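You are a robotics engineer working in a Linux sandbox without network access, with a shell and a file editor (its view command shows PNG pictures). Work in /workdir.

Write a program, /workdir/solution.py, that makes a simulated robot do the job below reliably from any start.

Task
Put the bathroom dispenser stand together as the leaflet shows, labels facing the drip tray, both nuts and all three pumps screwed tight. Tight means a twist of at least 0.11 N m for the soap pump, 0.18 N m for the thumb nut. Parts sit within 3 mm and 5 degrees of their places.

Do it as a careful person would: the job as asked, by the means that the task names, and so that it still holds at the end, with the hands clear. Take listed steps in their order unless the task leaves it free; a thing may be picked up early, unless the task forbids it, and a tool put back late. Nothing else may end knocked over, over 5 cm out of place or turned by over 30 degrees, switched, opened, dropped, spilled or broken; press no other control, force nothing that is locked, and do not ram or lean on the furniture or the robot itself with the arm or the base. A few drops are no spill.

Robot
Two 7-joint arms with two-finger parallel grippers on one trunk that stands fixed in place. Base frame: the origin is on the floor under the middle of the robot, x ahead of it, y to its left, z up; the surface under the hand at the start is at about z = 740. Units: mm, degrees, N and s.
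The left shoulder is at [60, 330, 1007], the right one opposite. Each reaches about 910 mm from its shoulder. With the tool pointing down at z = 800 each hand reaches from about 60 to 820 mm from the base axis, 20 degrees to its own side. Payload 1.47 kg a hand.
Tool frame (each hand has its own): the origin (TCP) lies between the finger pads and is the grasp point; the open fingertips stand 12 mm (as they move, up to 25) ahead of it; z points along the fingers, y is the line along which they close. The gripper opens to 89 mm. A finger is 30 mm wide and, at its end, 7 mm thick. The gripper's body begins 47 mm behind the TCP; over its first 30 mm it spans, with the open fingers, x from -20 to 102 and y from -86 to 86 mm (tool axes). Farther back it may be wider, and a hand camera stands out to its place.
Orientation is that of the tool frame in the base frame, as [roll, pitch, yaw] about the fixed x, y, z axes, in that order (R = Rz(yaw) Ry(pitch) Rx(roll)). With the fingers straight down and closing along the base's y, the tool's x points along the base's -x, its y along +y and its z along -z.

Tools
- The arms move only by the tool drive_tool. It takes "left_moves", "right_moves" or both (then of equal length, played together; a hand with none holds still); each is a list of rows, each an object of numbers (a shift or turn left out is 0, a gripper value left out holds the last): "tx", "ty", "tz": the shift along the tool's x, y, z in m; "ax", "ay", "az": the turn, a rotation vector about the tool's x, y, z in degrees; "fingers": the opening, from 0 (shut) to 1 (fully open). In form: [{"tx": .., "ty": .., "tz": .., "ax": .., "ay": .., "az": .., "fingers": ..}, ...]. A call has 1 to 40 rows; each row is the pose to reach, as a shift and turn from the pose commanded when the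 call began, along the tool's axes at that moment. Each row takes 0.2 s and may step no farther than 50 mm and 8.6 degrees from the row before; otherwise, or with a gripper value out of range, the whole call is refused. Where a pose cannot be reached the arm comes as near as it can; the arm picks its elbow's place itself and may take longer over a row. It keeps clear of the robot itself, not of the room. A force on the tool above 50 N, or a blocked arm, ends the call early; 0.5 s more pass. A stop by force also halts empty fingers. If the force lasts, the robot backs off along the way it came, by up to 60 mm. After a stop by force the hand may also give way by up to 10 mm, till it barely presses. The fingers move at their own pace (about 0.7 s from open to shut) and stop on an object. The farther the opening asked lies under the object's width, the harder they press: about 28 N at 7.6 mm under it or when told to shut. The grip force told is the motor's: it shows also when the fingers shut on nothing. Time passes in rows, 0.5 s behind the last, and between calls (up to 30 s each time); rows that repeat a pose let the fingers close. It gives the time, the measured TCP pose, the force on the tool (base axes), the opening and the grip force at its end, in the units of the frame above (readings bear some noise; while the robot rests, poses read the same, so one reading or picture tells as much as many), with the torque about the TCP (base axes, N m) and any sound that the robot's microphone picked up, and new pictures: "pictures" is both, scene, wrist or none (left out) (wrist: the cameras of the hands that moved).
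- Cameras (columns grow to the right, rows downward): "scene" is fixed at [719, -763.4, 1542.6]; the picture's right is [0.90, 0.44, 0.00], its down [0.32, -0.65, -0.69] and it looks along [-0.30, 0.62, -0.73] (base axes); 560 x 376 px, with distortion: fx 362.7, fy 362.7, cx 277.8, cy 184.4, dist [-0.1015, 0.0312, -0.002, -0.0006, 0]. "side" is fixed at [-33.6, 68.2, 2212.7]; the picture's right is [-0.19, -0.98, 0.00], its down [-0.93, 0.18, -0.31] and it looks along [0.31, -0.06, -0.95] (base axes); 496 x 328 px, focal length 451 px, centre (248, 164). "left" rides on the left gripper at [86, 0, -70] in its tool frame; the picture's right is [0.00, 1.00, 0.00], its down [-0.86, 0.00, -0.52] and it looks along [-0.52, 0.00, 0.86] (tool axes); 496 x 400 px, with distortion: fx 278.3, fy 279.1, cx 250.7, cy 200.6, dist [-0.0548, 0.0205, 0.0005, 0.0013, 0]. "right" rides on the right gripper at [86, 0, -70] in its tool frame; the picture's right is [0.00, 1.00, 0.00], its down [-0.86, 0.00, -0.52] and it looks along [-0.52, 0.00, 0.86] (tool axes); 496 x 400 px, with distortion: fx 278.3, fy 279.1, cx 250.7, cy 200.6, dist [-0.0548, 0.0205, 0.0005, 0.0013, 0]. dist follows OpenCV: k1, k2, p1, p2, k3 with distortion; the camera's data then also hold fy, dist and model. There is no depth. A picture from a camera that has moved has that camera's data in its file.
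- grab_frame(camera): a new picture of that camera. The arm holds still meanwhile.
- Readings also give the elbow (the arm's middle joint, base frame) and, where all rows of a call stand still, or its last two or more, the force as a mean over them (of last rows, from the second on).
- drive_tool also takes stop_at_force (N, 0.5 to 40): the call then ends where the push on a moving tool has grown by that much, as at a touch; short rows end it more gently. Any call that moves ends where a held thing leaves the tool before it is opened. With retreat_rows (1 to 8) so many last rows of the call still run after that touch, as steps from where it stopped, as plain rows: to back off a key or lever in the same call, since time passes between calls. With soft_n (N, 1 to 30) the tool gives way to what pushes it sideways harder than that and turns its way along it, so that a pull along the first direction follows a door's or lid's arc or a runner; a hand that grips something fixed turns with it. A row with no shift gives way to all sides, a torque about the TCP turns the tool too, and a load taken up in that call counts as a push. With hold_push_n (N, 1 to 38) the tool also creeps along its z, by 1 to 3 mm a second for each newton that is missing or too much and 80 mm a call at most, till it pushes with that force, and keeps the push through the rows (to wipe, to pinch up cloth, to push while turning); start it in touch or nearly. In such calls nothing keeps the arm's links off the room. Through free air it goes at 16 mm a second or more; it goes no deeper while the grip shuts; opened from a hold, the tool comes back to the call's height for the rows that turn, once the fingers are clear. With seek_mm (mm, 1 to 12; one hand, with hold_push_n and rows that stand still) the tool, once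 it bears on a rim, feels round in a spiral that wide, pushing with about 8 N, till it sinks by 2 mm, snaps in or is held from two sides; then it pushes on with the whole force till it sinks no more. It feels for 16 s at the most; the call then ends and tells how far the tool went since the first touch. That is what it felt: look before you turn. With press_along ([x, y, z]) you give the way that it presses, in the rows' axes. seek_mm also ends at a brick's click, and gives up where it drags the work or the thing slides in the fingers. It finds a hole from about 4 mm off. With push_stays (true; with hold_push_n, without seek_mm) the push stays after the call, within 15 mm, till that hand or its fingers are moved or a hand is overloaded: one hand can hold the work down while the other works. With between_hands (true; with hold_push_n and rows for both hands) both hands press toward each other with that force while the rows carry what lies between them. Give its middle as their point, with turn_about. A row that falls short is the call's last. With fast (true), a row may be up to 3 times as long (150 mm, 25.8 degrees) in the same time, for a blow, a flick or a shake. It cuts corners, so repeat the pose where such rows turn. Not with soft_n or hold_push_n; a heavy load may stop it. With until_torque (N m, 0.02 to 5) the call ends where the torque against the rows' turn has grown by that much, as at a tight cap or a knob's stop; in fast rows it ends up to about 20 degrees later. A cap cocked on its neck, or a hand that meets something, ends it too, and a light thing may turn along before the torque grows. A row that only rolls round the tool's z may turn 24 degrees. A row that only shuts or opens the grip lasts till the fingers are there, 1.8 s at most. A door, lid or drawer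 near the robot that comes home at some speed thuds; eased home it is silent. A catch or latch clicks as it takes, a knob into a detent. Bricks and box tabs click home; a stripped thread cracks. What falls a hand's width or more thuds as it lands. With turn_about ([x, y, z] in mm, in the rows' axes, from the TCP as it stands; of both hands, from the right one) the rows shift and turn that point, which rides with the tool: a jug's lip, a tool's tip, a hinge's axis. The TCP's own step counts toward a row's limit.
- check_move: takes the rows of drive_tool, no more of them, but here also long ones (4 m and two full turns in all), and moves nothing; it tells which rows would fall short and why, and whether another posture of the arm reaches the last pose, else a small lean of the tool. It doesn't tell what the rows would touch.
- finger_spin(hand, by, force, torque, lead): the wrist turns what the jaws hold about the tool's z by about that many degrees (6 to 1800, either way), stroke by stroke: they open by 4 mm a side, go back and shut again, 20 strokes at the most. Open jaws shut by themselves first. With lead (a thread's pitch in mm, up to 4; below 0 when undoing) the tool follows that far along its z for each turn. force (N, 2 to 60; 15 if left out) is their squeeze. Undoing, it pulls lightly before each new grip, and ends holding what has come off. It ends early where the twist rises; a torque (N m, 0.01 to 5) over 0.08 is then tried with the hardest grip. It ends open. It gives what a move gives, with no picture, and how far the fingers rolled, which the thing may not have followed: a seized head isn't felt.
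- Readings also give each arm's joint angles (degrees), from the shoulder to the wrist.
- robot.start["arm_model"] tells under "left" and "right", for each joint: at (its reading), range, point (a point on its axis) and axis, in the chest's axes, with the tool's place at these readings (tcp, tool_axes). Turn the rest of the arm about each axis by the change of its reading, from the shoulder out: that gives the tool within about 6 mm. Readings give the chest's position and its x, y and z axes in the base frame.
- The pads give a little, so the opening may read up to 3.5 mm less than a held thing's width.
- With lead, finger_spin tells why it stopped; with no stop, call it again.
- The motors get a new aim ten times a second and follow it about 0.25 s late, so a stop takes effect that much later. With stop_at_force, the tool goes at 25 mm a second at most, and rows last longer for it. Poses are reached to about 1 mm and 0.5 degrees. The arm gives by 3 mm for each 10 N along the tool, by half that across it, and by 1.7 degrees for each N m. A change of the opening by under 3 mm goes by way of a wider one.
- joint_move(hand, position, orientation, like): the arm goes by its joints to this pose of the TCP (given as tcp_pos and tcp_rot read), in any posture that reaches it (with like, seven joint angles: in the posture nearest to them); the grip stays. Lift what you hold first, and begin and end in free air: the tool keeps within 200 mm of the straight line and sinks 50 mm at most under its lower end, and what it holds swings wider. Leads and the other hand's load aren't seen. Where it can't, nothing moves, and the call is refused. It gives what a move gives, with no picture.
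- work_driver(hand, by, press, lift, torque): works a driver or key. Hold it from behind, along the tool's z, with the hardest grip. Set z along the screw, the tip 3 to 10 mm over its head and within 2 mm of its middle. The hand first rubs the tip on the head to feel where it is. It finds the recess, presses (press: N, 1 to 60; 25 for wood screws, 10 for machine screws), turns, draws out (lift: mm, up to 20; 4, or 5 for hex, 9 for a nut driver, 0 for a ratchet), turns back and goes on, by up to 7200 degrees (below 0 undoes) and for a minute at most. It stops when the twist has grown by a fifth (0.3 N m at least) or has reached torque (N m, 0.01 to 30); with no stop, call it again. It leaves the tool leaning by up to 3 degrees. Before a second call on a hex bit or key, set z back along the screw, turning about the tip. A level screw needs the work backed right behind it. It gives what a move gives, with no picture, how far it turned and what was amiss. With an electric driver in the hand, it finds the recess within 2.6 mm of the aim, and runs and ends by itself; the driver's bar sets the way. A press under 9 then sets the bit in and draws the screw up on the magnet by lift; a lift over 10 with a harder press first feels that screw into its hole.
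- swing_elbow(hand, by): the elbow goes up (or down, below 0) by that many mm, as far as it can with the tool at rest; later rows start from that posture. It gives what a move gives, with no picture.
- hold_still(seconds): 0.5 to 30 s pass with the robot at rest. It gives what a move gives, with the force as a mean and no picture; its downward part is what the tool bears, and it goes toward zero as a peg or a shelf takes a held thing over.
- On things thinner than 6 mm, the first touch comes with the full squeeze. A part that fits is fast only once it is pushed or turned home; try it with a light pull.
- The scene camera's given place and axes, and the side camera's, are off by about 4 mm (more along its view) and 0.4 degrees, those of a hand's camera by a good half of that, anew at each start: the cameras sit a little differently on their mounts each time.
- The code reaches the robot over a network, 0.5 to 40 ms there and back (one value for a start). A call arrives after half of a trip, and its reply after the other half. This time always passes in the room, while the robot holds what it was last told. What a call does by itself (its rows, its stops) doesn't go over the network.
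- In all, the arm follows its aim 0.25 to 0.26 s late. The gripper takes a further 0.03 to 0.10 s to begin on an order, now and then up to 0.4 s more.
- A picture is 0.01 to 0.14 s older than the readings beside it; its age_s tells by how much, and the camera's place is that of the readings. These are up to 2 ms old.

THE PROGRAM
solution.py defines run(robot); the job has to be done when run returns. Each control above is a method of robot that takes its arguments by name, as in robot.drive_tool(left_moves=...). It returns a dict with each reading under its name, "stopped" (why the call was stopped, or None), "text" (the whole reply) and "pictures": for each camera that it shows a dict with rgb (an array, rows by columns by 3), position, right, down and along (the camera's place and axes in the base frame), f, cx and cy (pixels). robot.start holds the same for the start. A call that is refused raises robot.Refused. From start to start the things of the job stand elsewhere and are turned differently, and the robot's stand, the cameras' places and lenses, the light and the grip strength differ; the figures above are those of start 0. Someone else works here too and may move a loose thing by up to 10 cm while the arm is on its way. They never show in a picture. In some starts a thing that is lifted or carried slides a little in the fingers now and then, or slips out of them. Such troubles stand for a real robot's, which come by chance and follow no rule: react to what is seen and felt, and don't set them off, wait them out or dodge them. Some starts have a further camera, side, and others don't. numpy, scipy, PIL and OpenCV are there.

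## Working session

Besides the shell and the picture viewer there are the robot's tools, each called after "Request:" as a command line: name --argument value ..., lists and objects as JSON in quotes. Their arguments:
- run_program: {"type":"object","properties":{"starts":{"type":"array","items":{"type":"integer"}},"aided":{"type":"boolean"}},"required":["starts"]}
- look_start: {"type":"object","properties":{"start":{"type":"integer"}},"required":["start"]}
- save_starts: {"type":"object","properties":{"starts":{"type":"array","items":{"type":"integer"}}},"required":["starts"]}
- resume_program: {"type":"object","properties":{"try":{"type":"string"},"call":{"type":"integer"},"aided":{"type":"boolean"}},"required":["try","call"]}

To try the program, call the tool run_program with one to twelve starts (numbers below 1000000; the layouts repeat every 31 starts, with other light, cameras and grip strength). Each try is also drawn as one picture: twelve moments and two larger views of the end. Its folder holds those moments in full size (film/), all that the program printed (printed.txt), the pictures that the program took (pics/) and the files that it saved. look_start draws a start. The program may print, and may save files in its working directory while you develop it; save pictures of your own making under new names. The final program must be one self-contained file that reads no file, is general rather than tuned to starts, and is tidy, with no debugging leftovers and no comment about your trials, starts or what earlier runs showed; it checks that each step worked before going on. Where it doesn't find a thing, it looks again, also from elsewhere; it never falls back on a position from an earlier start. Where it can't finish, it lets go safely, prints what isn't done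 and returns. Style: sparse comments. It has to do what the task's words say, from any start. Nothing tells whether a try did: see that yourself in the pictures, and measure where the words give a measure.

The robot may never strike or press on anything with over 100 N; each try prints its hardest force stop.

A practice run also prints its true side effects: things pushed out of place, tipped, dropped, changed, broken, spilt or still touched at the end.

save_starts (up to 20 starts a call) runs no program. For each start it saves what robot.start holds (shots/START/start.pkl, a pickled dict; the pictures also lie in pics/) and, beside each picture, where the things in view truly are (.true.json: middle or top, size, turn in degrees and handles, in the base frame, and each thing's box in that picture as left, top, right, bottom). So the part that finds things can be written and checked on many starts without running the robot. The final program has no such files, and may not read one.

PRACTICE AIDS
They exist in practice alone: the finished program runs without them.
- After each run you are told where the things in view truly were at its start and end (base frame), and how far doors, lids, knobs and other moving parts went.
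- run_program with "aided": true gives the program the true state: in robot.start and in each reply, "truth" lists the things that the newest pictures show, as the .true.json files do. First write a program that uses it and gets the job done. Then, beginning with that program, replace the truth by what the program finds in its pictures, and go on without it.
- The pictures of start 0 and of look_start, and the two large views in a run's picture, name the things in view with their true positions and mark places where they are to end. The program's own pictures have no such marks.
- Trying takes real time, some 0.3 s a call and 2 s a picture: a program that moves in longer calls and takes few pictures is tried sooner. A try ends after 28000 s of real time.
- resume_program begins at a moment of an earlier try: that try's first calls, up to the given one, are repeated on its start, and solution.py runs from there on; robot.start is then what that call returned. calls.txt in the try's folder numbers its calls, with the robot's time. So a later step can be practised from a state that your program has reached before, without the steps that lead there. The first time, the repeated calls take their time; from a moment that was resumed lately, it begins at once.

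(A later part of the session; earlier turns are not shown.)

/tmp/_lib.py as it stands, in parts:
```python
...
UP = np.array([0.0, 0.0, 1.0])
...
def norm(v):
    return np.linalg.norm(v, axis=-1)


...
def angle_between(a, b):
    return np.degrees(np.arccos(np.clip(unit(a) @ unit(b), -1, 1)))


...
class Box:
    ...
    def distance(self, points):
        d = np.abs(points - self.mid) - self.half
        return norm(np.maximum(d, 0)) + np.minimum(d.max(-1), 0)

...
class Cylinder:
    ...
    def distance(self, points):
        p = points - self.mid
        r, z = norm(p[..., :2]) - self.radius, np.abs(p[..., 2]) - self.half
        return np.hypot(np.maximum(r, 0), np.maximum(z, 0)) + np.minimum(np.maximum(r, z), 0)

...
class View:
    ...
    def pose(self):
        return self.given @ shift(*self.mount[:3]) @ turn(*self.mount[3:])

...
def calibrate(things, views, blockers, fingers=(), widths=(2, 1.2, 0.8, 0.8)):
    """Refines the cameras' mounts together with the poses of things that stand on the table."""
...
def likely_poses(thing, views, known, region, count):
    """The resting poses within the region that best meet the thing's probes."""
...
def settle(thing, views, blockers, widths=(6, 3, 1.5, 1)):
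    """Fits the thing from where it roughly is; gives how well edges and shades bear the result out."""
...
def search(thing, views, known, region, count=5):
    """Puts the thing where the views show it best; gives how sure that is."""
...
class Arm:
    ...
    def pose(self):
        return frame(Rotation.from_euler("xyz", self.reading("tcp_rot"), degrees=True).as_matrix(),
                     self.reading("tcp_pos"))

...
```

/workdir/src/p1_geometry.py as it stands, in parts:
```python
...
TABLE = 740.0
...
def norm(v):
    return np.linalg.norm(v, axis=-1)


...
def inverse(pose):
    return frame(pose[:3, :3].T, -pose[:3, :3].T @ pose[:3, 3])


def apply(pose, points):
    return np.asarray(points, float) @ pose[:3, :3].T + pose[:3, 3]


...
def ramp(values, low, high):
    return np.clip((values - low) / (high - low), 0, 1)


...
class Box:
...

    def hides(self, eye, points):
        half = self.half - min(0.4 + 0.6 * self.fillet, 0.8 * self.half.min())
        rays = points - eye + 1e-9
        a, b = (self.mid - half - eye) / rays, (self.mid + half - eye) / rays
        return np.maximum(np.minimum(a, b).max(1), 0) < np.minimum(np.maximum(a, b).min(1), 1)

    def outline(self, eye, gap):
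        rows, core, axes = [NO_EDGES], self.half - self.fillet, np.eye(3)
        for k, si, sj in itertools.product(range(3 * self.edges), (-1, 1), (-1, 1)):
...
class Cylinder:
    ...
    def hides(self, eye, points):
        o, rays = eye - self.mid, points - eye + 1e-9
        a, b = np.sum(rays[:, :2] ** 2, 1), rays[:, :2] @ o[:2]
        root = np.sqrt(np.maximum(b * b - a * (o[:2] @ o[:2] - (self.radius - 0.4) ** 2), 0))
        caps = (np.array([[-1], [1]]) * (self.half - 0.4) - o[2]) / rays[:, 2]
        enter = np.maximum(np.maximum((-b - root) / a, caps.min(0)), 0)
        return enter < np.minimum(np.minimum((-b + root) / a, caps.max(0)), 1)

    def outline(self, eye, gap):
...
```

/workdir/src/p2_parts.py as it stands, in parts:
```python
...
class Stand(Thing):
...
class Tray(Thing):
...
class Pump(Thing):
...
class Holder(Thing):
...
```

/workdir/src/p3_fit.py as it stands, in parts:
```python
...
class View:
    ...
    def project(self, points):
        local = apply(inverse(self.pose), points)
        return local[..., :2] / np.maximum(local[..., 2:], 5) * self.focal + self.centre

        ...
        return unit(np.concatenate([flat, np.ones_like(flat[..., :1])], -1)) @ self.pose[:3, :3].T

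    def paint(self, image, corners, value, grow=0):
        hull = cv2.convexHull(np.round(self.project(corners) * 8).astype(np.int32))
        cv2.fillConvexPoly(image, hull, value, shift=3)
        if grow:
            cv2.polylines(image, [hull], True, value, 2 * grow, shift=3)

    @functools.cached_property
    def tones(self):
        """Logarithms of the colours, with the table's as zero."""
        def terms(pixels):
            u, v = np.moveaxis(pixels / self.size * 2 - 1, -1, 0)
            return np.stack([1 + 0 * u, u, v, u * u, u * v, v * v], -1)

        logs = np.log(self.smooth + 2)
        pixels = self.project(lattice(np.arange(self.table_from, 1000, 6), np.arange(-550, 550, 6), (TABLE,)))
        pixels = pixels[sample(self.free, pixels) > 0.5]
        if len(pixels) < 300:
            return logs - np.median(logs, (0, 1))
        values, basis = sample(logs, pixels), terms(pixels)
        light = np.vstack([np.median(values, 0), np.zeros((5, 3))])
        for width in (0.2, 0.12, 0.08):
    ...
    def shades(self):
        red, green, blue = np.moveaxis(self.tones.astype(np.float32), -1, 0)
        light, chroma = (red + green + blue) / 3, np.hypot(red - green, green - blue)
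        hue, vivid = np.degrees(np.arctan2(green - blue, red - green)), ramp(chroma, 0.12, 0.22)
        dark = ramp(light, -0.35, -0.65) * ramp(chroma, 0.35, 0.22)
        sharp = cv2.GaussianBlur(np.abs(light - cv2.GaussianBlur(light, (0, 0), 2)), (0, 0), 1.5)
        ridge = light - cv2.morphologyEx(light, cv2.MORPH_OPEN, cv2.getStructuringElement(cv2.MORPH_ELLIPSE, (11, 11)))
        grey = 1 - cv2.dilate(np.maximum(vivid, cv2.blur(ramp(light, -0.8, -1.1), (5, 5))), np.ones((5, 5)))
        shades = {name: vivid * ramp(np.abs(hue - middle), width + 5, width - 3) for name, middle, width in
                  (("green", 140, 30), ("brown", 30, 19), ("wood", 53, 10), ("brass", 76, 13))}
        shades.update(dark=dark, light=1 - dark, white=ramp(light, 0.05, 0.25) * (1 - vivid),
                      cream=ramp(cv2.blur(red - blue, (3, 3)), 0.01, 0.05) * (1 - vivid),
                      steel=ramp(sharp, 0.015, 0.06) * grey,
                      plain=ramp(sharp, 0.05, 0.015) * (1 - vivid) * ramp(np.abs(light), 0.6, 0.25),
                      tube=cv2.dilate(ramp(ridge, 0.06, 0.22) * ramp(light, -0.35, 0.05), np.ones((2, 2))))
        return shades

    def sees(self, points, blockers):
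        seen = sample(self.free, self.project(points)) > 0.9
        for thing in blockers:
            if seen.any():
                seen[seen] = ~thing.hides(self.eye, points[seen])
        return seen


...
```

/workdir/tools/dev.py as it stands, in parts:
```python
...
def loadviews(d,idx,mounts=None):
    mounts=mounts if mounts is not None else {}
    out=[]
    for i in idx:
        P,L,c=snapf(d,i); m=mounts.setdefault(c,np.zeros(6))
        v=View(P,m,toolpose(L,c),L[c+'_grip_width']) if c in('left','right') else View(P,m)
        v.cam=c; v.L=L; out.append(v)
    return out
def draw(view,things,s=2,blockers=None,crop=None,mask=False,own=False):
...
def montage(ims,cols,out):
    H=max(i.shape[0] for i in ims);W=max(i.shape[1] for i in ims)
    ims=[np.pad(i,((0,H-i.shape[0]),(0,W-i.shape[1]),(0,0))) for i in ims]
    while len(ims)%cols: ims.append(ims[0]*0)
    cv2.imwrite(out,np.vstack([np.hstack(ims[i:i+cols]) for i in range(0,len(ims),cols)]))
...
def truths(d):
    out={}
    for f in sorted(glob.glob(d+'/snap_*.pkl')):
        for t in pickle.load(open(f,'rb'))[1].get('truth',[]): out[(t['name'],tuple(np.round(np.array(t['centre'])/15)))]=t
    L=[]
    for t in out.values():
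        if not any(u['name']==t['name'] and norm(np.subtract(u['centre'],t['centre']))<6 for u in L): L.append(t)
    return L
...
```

View /workdir/view/a.png

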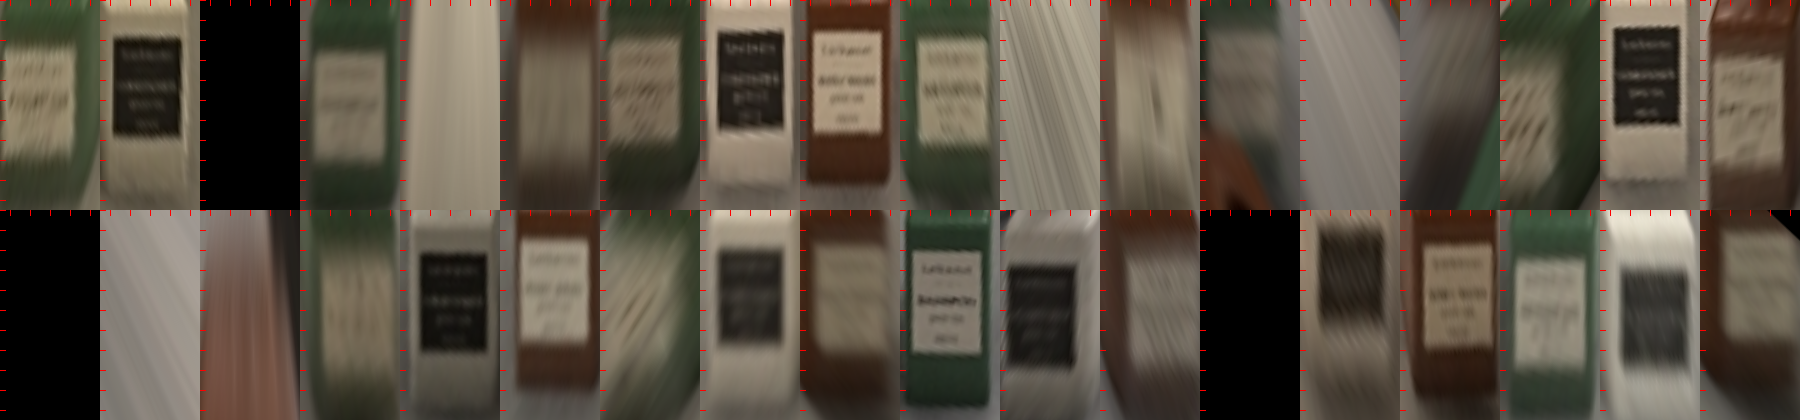

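```bash
cd /workdir; for r in 012 013 014 015; do echo == $r; grep -E ' (jm|go|fine)' runs/${r}_start29/printed.txt | sed -E 's/err \[[^]]*\] \[[^]]*\]//; s/T\[[^]]*\]//' | cut -c1-130 | head -22; done | head -70; sed -n 1,40p src/e8.py; sed -n 1,30p src/e9.py
```

```text
== 012
229.9 r go [ 515.3 -227.6  898.3]  q[ 10   4   2 124   0  52   8] F[0.  0.  0.7]  w26.5 g27.8 
230.6 r fine1 [ 514.2 -227.   896.5]  q[ 10   4   3 124   0  52   8] F[ 0.8  0.5 -1.1]  w26.5 g27.4 
232.2 r go [ 513.7 -226.9  892.1]  q[ 10   4   3 125   0  51   8] F[-0.5 -0.2  0.5]  w26.5 g27.7 stopped in row 4 (right hand): th
233.4 r go [ 513.7 -227.   892.1]  q[ 10   4   3 125   0  51   8] F[-0.4 -1.2 -0.3]  w26.5 g27.7 stopped in row 3 (right hand): th
== 013
399.0 r go [ 510.8 -224.7  986.4]  q[ 10  -3   2 118   1  64  99] F[0.1 0.  0.5]  w40.4 g0.0 
400.5 r jm [ 386.  -297.8  905.2]  q[ 11 -29   2 157 -18  46  75] F[ 0.5 -1.1  0.6]  w40.4 g0.0 
404.0 r jm [ 386.  -296.   905.7]  q[  1 -32  -1 160  18  42 -62] F[ 0.1 -0.6  0. ]  w40.4 g0.0 
411.1 r jm [ 412.  -230.6  925.4]  q[ 33   9   1 118 -28  90 148] F[ 0.  -0.5  0.3]  w51.6 g0.1 
412.6 r go [ 414.1 -229.6  816.9]  q[ 33  18   0 125 -31  72 159] F[-7.5 -3.5 29.5]  w53.0 g4.6 
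413.7 r go [ 414.7 -232.7  809.5]  q[ 34  16   0 129 -34  67 163] F[-1.3 -0.5 -0.3]  w54.8 g0.0 stopped in row 2 (right hand): the
417.8 r fine4 [ 403.  -265.5  770.1]  q[ 32  18  -3 135 -38  59 165] F[-0.7 -1.3  3.9]  w58.7 g0.4  stops so far: 2, the hardest a
421.4 r go [ 407.1 -265.2  970.3]  q[ 32  -5   0 126 -32  87 148] F[-0.2  0.2  0.2]  w31.8 g27.5  stops so far: 2, the hardest at 
== 014
422.6 r go [ 406.8 -265.7 1048.7]  q[ 32  -9   1 118 -32  98 142] F[ 0.1 -0.1  0.4]  w31.6 g27.6  stops so far: 2, the hardest at 
  File "solution.py", line 658, in jm
== 015
422.6 r go [ 407.  -265.7 1048.6]  q[ 32  -9   1 118 -32  98 142] F[0.4 0.  0. ]  w31.7 g27.7  stops so far: 2, the hardest at 66 
424.3 r jm [ 407.2 -565.2 1048.4]  q[-16 -20   0 133 -44  66 109] F[ 1.   0.4 -1.5]  w31.7 g26.9  stops so far: 2, the hardest at 
427.4 l jm [ 515.5 -125.2  988.5]  q[ 43  30   1  74   1  70 -16] F[-0.6 -0.1  0.4]  w49.4 g0.0  stops so far: 2, the hardest at 6
430.6 l jm [527.3 -92.5 988. ]  q[45 30 -1 74 -5 74 65] F[ 1.  -0.3 -0.4]  w49.4 g0.1  stops so far: 2, the hardest at 66 N
434.0 l jm [ 300.7  560.2 1150. ]  q[-42 -26  -1 111   0  94  -3] F[0.  0.4 0. ]  w49.4 g0.1  stops so far: 2, the hardest at 66 N
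436.7 r jm [ 515.4 -187.5  991.4]  q[ -9  19   2 104  52  96  48] F[-0.1 -0.6 -0.6]  w31.7 g27.7  stops so far: 2, the hardest at 
439.2 r fine2 [ 514.3 -187.7  961.2]  q[ -9  21   2 106  53  94  45] F[-0.7 -0.3  0.2]  w31.7 g27.7  stops so far: 2, the hardest 
442.3 r go [ 514.6 -186.1  898.1]  q[ -9  27   2 107  53  89  39] F[-0.3 -0.6 -0.2]  w31.7 g27.4  stops so far: 2, the hardest at 
445.9 r fine4 [ 514.7 -187.3  892.2]  q[ -9  28   2 107  53  88  38] F[-0.9  0.1 -0.3]  w31.7 g27.2  stops so far: 2, the hardest 
448.1 r go [ 515.  -187.5  882.5]  q[ -9  29   2 107  53  88  38] F[0.  0.6 0. ]  w31.7 g27.8 stopped in row 8 (right hand): the f
450.1 r go [ 531.8 -238.9  906.7]  q[-13  31   0 100  50  95  39] F[1.  0.9 0.6]  w49.4 g0.0  stops so far: 2, the hardest at 66 N
451.2 r go [ 533.7 -240.9  987.5]  q[-14  25   0  96  50 102  46] F[-0.6  0.1  0.4]  w49.4 g0.0  stops so far: 2, the hardest at 6
452.8 r jm [ 543.5 -189.9  963. ]  q[11 15  1 98  9 78 39] F[ 0.2  0.2 -0.6]  w49.4 g0.1  stops so far: 2, the hardest at 66 N
def run(robot):
    L,R=lab(robot)
    L.mount[:]=M29['left']; R.mount[:]=M29['right']
    S=upright(479.3,-103.7,-84.8)
    R.by(z=100)
    V=[R.view([385,-297,755],250,y,75) for y in (130,230)]
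    P=findpump([385,-297,758],V)
    for t,cam in ((45,-1),(30,-1),(25,1)):
        T=pumpgrasp(P,t,cam); G=inverse(P)@T
        print(t,cam,R.chain.solve(T),L.chain.solve(T))
        for az in range(0,360,30):
            Q=S@shift(70,ROW,129-62.2)@turn(z=az)@G
            print('   ',az,Q[:3,2],R.chain.solve(np.array([Q,shift(z=80)@Q])).round().tolist())
    T=pumpgrasp(P,45,-1); G=inverse(P)@T
    R.g(52); R.jm(shift(z=120)@T@shift(z=-50)); R.go(T@shift(z=-50)); R.snap(); R.go(T@shift(z=-4)); fine(R,T); R.g(0); R.snap(); R.by(z=200); R.snap()
    G=inhand(R,make_pump(),G); R.truth('pump')
    print(repr(G.round(5).tolist()))
def run(robot):
    L,R=lab(robot)
    L.mount[:]=M29['left']; R.mount[:]=M29['right']
    G=np.array([[0.43957, 0.26633, -0.85782, 17.32655], [0.13077, -0.96383, -0.23223, 4.9851], [-0.88864, -0.01009, -0.4585, 82.24327], [0.0, 0.0, 0.0, 1.0]])
    G=frame(aimed(G[:3,2],G[:3,0]),G[:3,3])
    S=upright(479.3,-103.7,-84.8)
    R.by(z=80); R.jm(shift(0,-300,0)@R.aim)
    V=[L.view(apply(S,[0,ROW,100]),250,y,65) for y in (120,200)]
    L.truth('bottle'); L.truth('stand'); L.truth('bar'); L.truth('nut')
    st=make_stand(); st.pose=S; bar=make_bar(); bar.pose=S@shift(0,ROW,108)
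    bs=[make_bottle('b') for i in range(3)]
    for b,x in zip(bs,(-70,0,70)): b.pose=S@shift(x,ROW,12)
    al=[st,bar]+bs
    for t in al: print(t.name,fit(t,V,al),t.pose[:3,3],yaw_of(t.pose))
    L.park()
    B=shift(*bs[2].pose[:3,3])@turn(z=yaw_of(S))
    top=B@shift(z=117)@turn(z=0)
    R.jm(top@shift(z=40)@G)
    G=inhand(R,make_pump(),G)
    fine(R,top@shift(z=10)@G); R.snap()
    R.go(top@shift(z=-52)@G,stop_at_force=5); fine(R,top@shift(z=-58)@G); R.snap()
    R.go(top@shift(z=-80)@G,step=2,stop_at_force=5); print('pump origin',(R.pose@inverse(G))[:3,3]-top[:3,3]); R.snap(); R.truth('pump')
    R.g(50); R.snap(); R.truth('pump')
    R.go(R.aim@shift(z=-60)); R.snap(); R.truth('pump')
    R.by(z=80)
    for y in (150,): R.view(top[:3,3],200,y,45); R.truth('pump')
```

```bash
cd /workdir; cat > /tmp/a.py <<'E'
exec(open('/workdir/tools/dev.py').read())
ims=[]
for n in (2,8,10,20):
    d=f'runs/018_start{n}'; T=truths(d); M={}
    V=loadviews(d,range(8),M); O=loadviews(d,[i for i in range(9,13) if glob.glob(f'{d}/snap_{i:03d}_*')],M)
    H=Holder(); search(H,V,[],((400,800),(-550,-100))); calibrate([H],V[:4]+O,[H],V[:1]); c=H.middle
    u=min([t for t in T if t['name']=='soap pump'],key=lambda t:H.distance(np.array([t['centre']]))[0]); print(n,u['centre'],u['tilt'])
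    R=[(c[0]-110,c[0]+110),(c[1]-190,c[1]+190)]
    for name,W in [(str(i),[o]) for i,o in enumerate(O)]+[('01',O[:2]),('23',O[2:]),('all',O),('all+',O+V[:4])]:
        known=[H]; out=[]
        if not W: continue
        for k in range(2):
            p=Pump(); s=search(p,W,known,R)
            if p.pose is None: break
            known.append(p); out.append((round(s,2),int(norm(p.middle-u['centre'])),int(angle_between(p.pose[:3,2],UP))))
        print('  ',name,out)
    ims+=[draw(o,known,s=1) for o in O]+[np.zeros((400,496,3),np.uint8)]*(4-len(O))
montage(ims,4,'view/a.png')
E
python3 /tmp/a.py
```

```text
2 [560.0, -423.0, 762.0] 100
   0 [(np.float64(0.76), 162, 101), (np.float64(0.7), 7, 104)]
   1 [(np.float64(0.64), 14, 99), (np.float64(0.63), 156, 97)]
   2 [(np.float64(0.22), 69, 74), (np.float64(0.29), 52, 104)]
   3 [(np.float64(0.32), 36, 103), (np.float64(0.16), 43, 73)]
   01 [(np.float64(0.74), 158, 101), (np.float64(0.71), 1, 98)]
   23 [(np.float64(0.18), 93, 113), (np.float64(0.16), 198, 112)]
   all [(np.float64(0.71), 159, 102), (np.float64(0.7), 2, 100)]
   all+ [(np.float64(0.73), 159, 102), (np.float64(0.68), 2, 101)]
8 [639.0, -382.0, 787.0] 15
   0 [(np.float64(0.5), 5, 17), (np.float64(0.35), 38, 97)]
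   1 [(np.float64(0.62), 196, 79), (np.float64(0.2), 340, 96)]
   2 [(np.float64(0.6), 195, 100), (np.float64(0.27), 329, 87)]
   3 [(np.float64(0.56), 196, 95), (np.float64(0.19), 324, 104)]
   01 [(np.float64(0.61), 195, 104), (np.float64(0.55), 4, 15)]
   23 [(np.float64(0.49), 196, 79), (np.float64(0.23), 312, 86)]
   all [(np.float64(0.63), 195, 102), (np.float64(0.22), 340, 106)]
   all+ [(np.float64(0.66), 195, 102), (np.float64(0.19), 326, 87)]
10 [534.0, -407.0, 770.0] 102
   0 [(np.float64(0.29), 141, 107), (np.float64(0.23), 125, 99)]
   1 [(np.float64(0.53), 31, 90), (np.float64(0.17), 50, 102)]
   2 [(np.float64(0.4), 19, 96), (np.float64(0.34), 35, 90)]
   3 [(np.float64(0.22), 23, 104), (np.float64(0.26), 86, 97)]
   01 [(np.float64(0.15), 61, 106), (np.float64(0.12), 57, 104)]
   23 [(np.float64(0.46), 4, 101), (np.float64(0.14), 63, 77)]
   all [(np.float64(0.47), 2, 102), (np.float64(0.1), 57, 83)]
   all+ [(np.float64(0.48), 2, 102), (np.float64(0.1), 47, 101)]
20 [651.0, -491.0, 766.0] 102
   0 [(np.float64(0.66), 193, 107), (np.float64(0.35), 165, 90)]
   1 [(np.float64(0.63), 188, 99), (np.float64(0.49), 195, 97)]
   2 [(np.float64(0.27), 102, 20), (np.float64(0.26), 176, 104)]
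   3 [(np.float64(0.31), 184, 102), (np.float64(0.43), 149, 98)]
   01 [(np.float64(0.71), 189, 101), (np.float64(0.18), 175, 95)]
   23 [(np.float64(0.29), 188, 174), (np.float64(0.25), 114, 104)]
   all [(np.float64(0.7), 189, 101), (np.float64(0.14), 121, 106)]
   all+ [(np.float64(0.74), 189, 101), (np.float64(0.11), 121, 105)]
```

View /workdir/view/a.png

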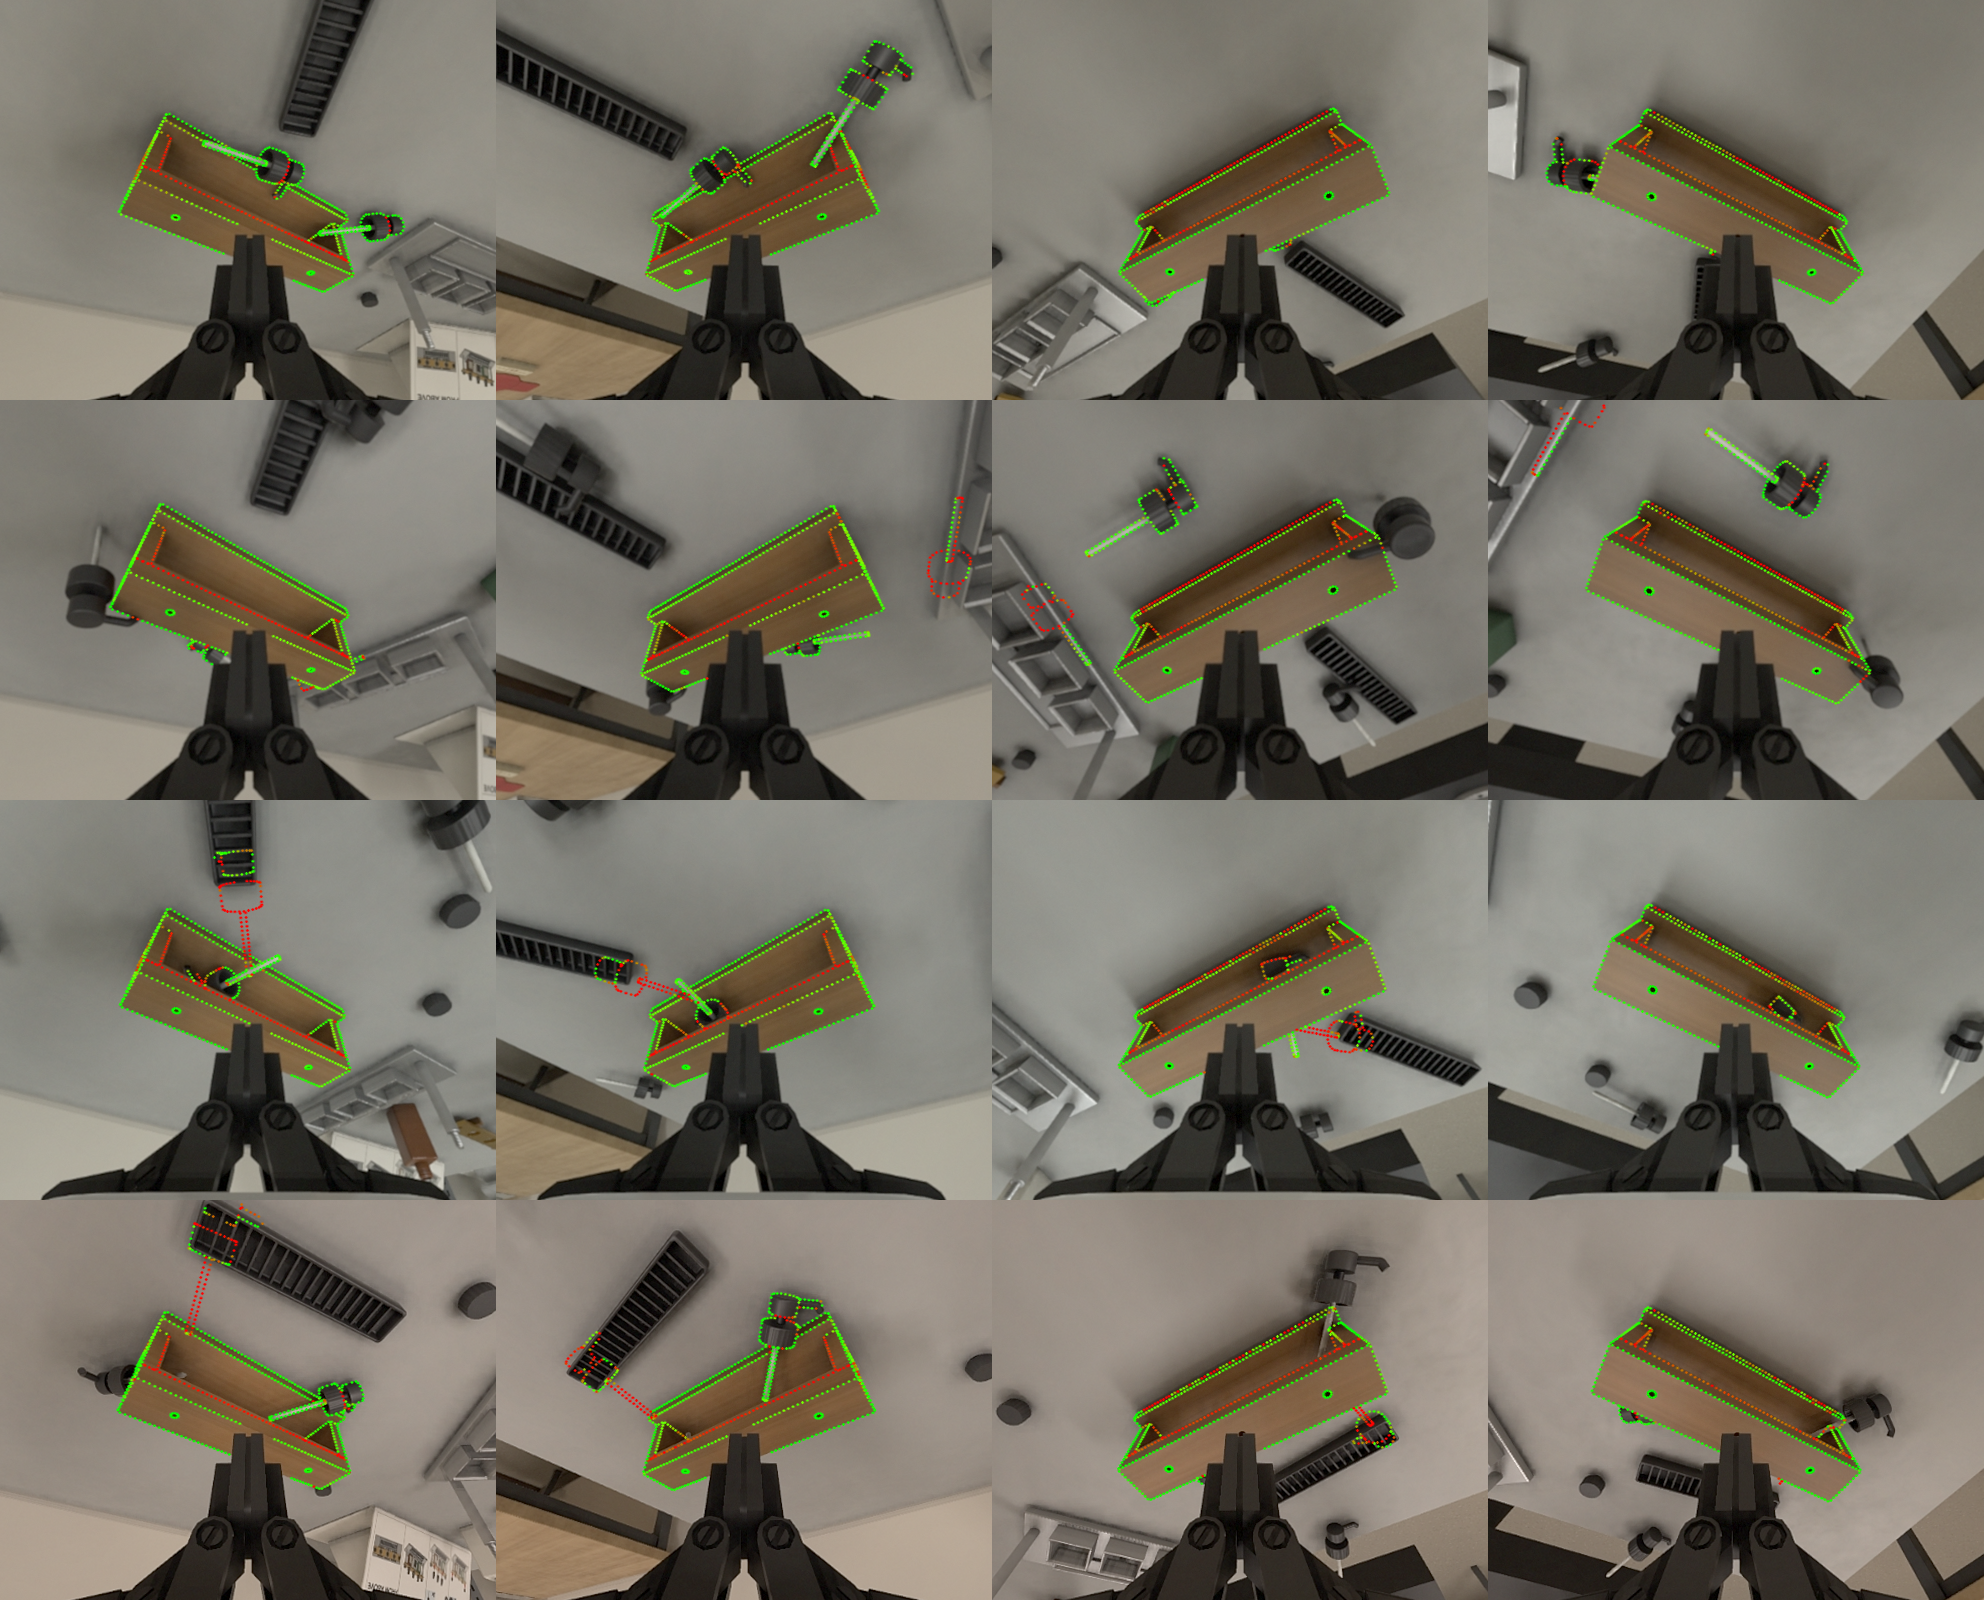

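```bash
cd /workdir; python3 - <<'E'
s=open('src/p1_geometry.py').read()
s=s.replace('''    def hides(self, eye, points):
        half = self.half - min(0.4 + 0.6 * self.fillet, 0.8 * self.half.min())
        rays = points - eye + 1e-9
        a, b = (self.mid - half - eye) / rays, (self.mid + half - eye) / rays
        return np.maximum(np.minimum(a, b).max(1), 0) < np.minimum(np.maximum(a, b).min(1), 1)
''','''    def entry(self, eye, rays):
        """The multiple of each ray at which it enters; infinite where it misses."""
        half = self.half - min(0.4 + 0.6 * self.fillet, 0.8 * self.half.min())
        a, b = (self.mid - half - eye) / rays, (self.mid + half - eye) / rays
        enter = np.maximum(np.minimum(a, b).max(1), 0)
        return np.where(enter < np.maximum(a, b).min(1), enter, np.inf)
''')
s=s.replace('''    def hides(self, eye, points):
        o, rays = eye - self.mid, points - eye + 1e-9
''','''    def entry(self, eye, rays):
        o = eye - self.mid
''')
s=s.replace('''        return enter < np.minimum(np.minimum((-b + root) / a, caps.max(0)), 1)
''','''        return np.where(enter < np.minimum((-b + root) / a, caps.max(0)), enter, np.inf)
''')
s=s.replace('''    def hides(self, eye, points):
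        back = inverse(self.pose)
        eye, points = apply(back, eye), apply(back, points)
        hidden = self.bounds.hides(eye, points)
        if hidden.any():
            hidden[hidden] = np.any([s.hides(eye, points[hidden]) for s in self.solids], 0)
        return hidden
''','''    def entry(self, eye, rays):
        eye, rays = apply(inverse(self.pose), eye), rays @ self.pose[:3, :3] + 1e-9
        enter = self.bounds.entry(eye, rays)
        met = np.isfinite(enter)
        if met.any():
            enter[met] = np.min([s.entry(eye, rays[met]) for s in self.solids], 0)
        return enter

    def hides(self, eye, points):
        return self.entry(eye, points - eye) < 1
''')
open('src/p1_geometry.py','w').write(s)
s=open('src/p3_fit.py').read()
s=s.replace('''    def sees(self, points, blockers):''','''    def depths(self, things):
        """How far from the eye the nearest of these things is, at each pixel."""
        pixels = np.dstack(np.meshgrid(*(np.arange(1, size, 3) for size in self.size)))
        rays = self.rays(pixels).reshape(-1, 3)
        depths = np.min([np.full(len(rays), 9999)] + [thing.entry(self.eye, rays) for thing in things], 0)
        return cv2.resize(depths.reshape(pixels.shape[:2]).astype(np.float32), tuple(self.size),
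                          interpolation=cv2.INTER_NEAREST)

    def sees(self, points, blockers):''')
s=s.replace('''    @functools.cache
    def layer(shade, level):
        total, weight = 0.1, 0.3
        for view, mask in zip(views, usable):
            pixels = view.project(grid + (TABLE + 5 * level) * UP).astype(np.float32)
            seen = cv2.remap(mask if shade == thing.colour else view.free, pixels, None, cv2.INTER_NEAREST)
''','''    depths = [view.depths(known) for view in views]

    @functools.cache
    def layer(shade, level):
        total, weight, points = 0.1, 0.3, grid + (TABLE + 5 * level) * UP
        for view, mask, depth in zip(views, usable, depths):
            pixels = view.project(points).astype(np.float32)
            seen = cv2.remap(mask if shade == thing.colour else view.free, pixels, None, cv2.INTER_NEAREST)
            seen *= cv2.remap(depth, pixels, None, cv2.INTER_NEAREST) > norm(points - view.eye) - 10
''')
s=s.replace("tube=cv2.dilate(ramp(ridge, 0.06, 0.22) * ramp(light, -0.35, 0.05), np.ones((2, 2))))","tube=cv2.dilate(ramp(ridge, 0.06, 0.22) * ramp(light, -0.7, -0.1), np.ones((2, 2))))")
open('src/p3_fit.py','w').write(s)
s=open('src/p1_geometry.py').read()
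s=s.replace('''    return np.linalg.norm(v, axis=-1)''','''    v = np.asarray(v)
    return np.sqrt(np.einsum("...i,...i", v, v))''')
open('src/p1_geometry.py','w').write(s)
E
cat > /tmp/a.py <<'E'
exec(open('/workdir/tools/dev.py').read())
ims=[]
for n in (2,8,10,20):
    d=f'runs/018_start{n}'; T=truths(d); M={}
    V=loadviews(d,range(8),M); O=loadviews(d,[i for i in range(9,13) if glob.glob(f'{d}/snap_{i:03d}_*')],M)
    H=Holder(); search(H,V,[],((400,800),(-550,-100))); K=[H]
    for t in (Tray(),Stand()): search(t,V,K,((300,800),(-550,200))); K.append(t)
    calibrate(K,V[:4]+O,K,V[:1]); c=H.middle
    u=min([t for t in T if t['name']=='soap pump'],key=lambda t:H.distance(np.array([t['centre']]))[0]); print(n,u['centre'],u['tilt'])
    R=[(c[0]-140,c[0]+140),(c[1]-200,c[1]+200)]
    for name,W in [('top',V[:4]),('01',O[:2]),('23',O[2:]),('all',O),('all+',O+V[:4])]:
        known=list(K); out=[]; t0=time.time()
        for k in range(3):
            p=Pump(); s=search(p,W,known,R)
            if p.pose is None: break
            out.append(f"{s:.2f} {norm(p.middle-u['centre']):.0f}/{angle_between(p.pose[:3,2],UP):.0f}")
            if s<.35: break
            known.append(p); 
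        print('  ',name,out,round(time.time()-t0))
E
python3 /tmp/a.py
```

```text
2 [560.0, -423.0, 762.0] 100
   top ['0.74 160/103', '0.71 14/102', '0.34 11/111'] 8
   01 ['0.75 159/102', '0.72 2/99'] 5
   23 ['0.37 162/107', '0.31 24/16'] 3
   all ['0.71 159/102', '0.70 2/99'] 9
   all+ ['0.73 159/102', '0.69 6/101'] 17
8 [639.0, -382.0, 787.0] 15
   top ['0.66 196/102', '0.44 1/15', '0.19 334/14'] 7
   01 ['0.59 201/95', '0.58 4/15', '0.22 362/86'] 4
   23 ['0.49 196/79', '0.22 316/91'] 3
   all ['0.44 197/91', '0.17 356/86'] 5
   all+ ['0.66 196/103', '0.43 2/16'] 14
10 [534.0, -407.0, 770.0] 102
   top ['0.21 27/104'] 2
   01 ['0.21 74/104'] 2
   23 ['0.48 43/75'] 3
   all ['0.07 280/99'] 2
   all+ ['0.23 29/103'] 4
20 [651.0, -491.0, 766.0] 102
   top ['0.73 190/102', '0.46 20/101', '0.26 137/100'] 5
   01 ['0.71 190/101', '0.30 53/94'] 2
   23 ['0.53 2/103', '0.35 187/85', '0.20 105/95'] 4
   all ['0.62 188/101', '0.49 1/102', '0.17 365/97'] 6
   all+ ['0.74 190/102', '0.46 9/102'] 12
```

```bash
cd /workdir; cat > /tmp/a.py <<'E'
exec(open('/workdir/tools/dev.py').read())
n=10
d=f'runs/018_start{n}'; T=truths(d); M={}
V=loadviews(d,range(8),M); O=loadviews(d,[i for i in range(9,13) if glob.glob(f'{d}/snap_{i:03d}_*')],M)
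H=Holder(); search(H,V,[],((400,800),(-550,-100))); K=[H]
for t in (Tray(),Stand()): search(t,V,K,((300,800),(-550,200))); K.append(t)
calibrate(K,V[:4]+O,K,V[:1]); c=H.middle
u=min([t for t in T if t['name']=='soap pump'],key=lambda t:H.distance(np.array([t['centre']]))[0])
R=[(c[0]-140,c[0]+140),(c[1]-200,c[1]+200)]
p=Pump()
for P in likely_poses(p,O,K,R,12):
    p.pose=P; a=(apply(P,[0,0,70]).round(),P[:3,2].round(2)); s=settle(p,O,K); print(*a,round(s,2),round(norm(p.middle-u['centre'])),apply(p.pose,[0,0,70]).round(),p.pose[:3,2].round(2))
ims=[]
for o in O:
    c=o.project(np.array(u['centre'],float)); sh=o.shades
    im=np.dstack([sh['dark'],sh['tube'],0*sh['dark']])*255
    ims+=[cv2.resize(cv2.getRectSubPix(x.astype(np.uint8),(140,120),tuple(map(float,c))),None,fx=3,fy=3) for x in (np.clip(o.rgb[...,::-1]*1.3,0,255),im)]
montage(ims,4,'view/a.png')
E
python3 /tmp/a.py
```

```text
[ 561. -401.  768.] [ 0.96 -0.17 -0.21] 0.48 5 [ 556. -402.  770.] [ 0.95 -0.23 -0.22]
[ 582. -398.  756.] [ 0.96 -0.17 -0.21] 0.28 34 [ 574. -394.  752.] [ 0.92 -0.05 -0.4 ]
[ 600. -350.  758.] [0.84 0.49 0.24] 0.08 64 [ 591. -346.  754.] [0.88 0.44 0.17]
[ 426. -164.  756.] [ 0.85 -0.49 -0.21] 0.07 280 [ 433. -169.  756.] [ 0.83 -0.53 -0.15]
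[ 441. -176.  756.] [ 0.85 -0.49 -0.21] 0.05 262 [ 443. -171.  750.] [ 0.87 -0.42 -0.27]
[ 567. -458.  768.] [-0.09 -0.97 -0.21] 0.05 51 [ 570. -454.  763.] [-0.05 -0.98 -0.18]
[ 462. -182.  756.] [-0.8   0.56 -0.21] 0.06 237 [ 452. -176.  747.] [-0.84  0.41 -0.36]
[ 618. -317.  768.] [-0.33  0.92 -0.21] 0.06 115 [ 617. -318.  762.] [-0.25  0.92 -0.3 ]
[ 474. -164.  756.] [-0.71 -0.71  0.  ] 0.05 268 [ 468. -166.  753.] [-0.75 -0.67 -0.01]
[ 591. -272.  768.] [ 0.85 -0.49 -0.21] 0.05 149 [ 586. -267.  765.] [ 0.86 -0.45 -0.24]
[ 492. -428.  756.] [-0.85 -0.49 -0.21] 0.1 40 [ 488. -436.  751.] [-0.75 -0.58 -0.32]
[ 519. -341.  768.] [ 0.    0.98 -0.21] 0.06 49 [ 522. -346.  763.] [ 0.15  0.96 -0.25]
```

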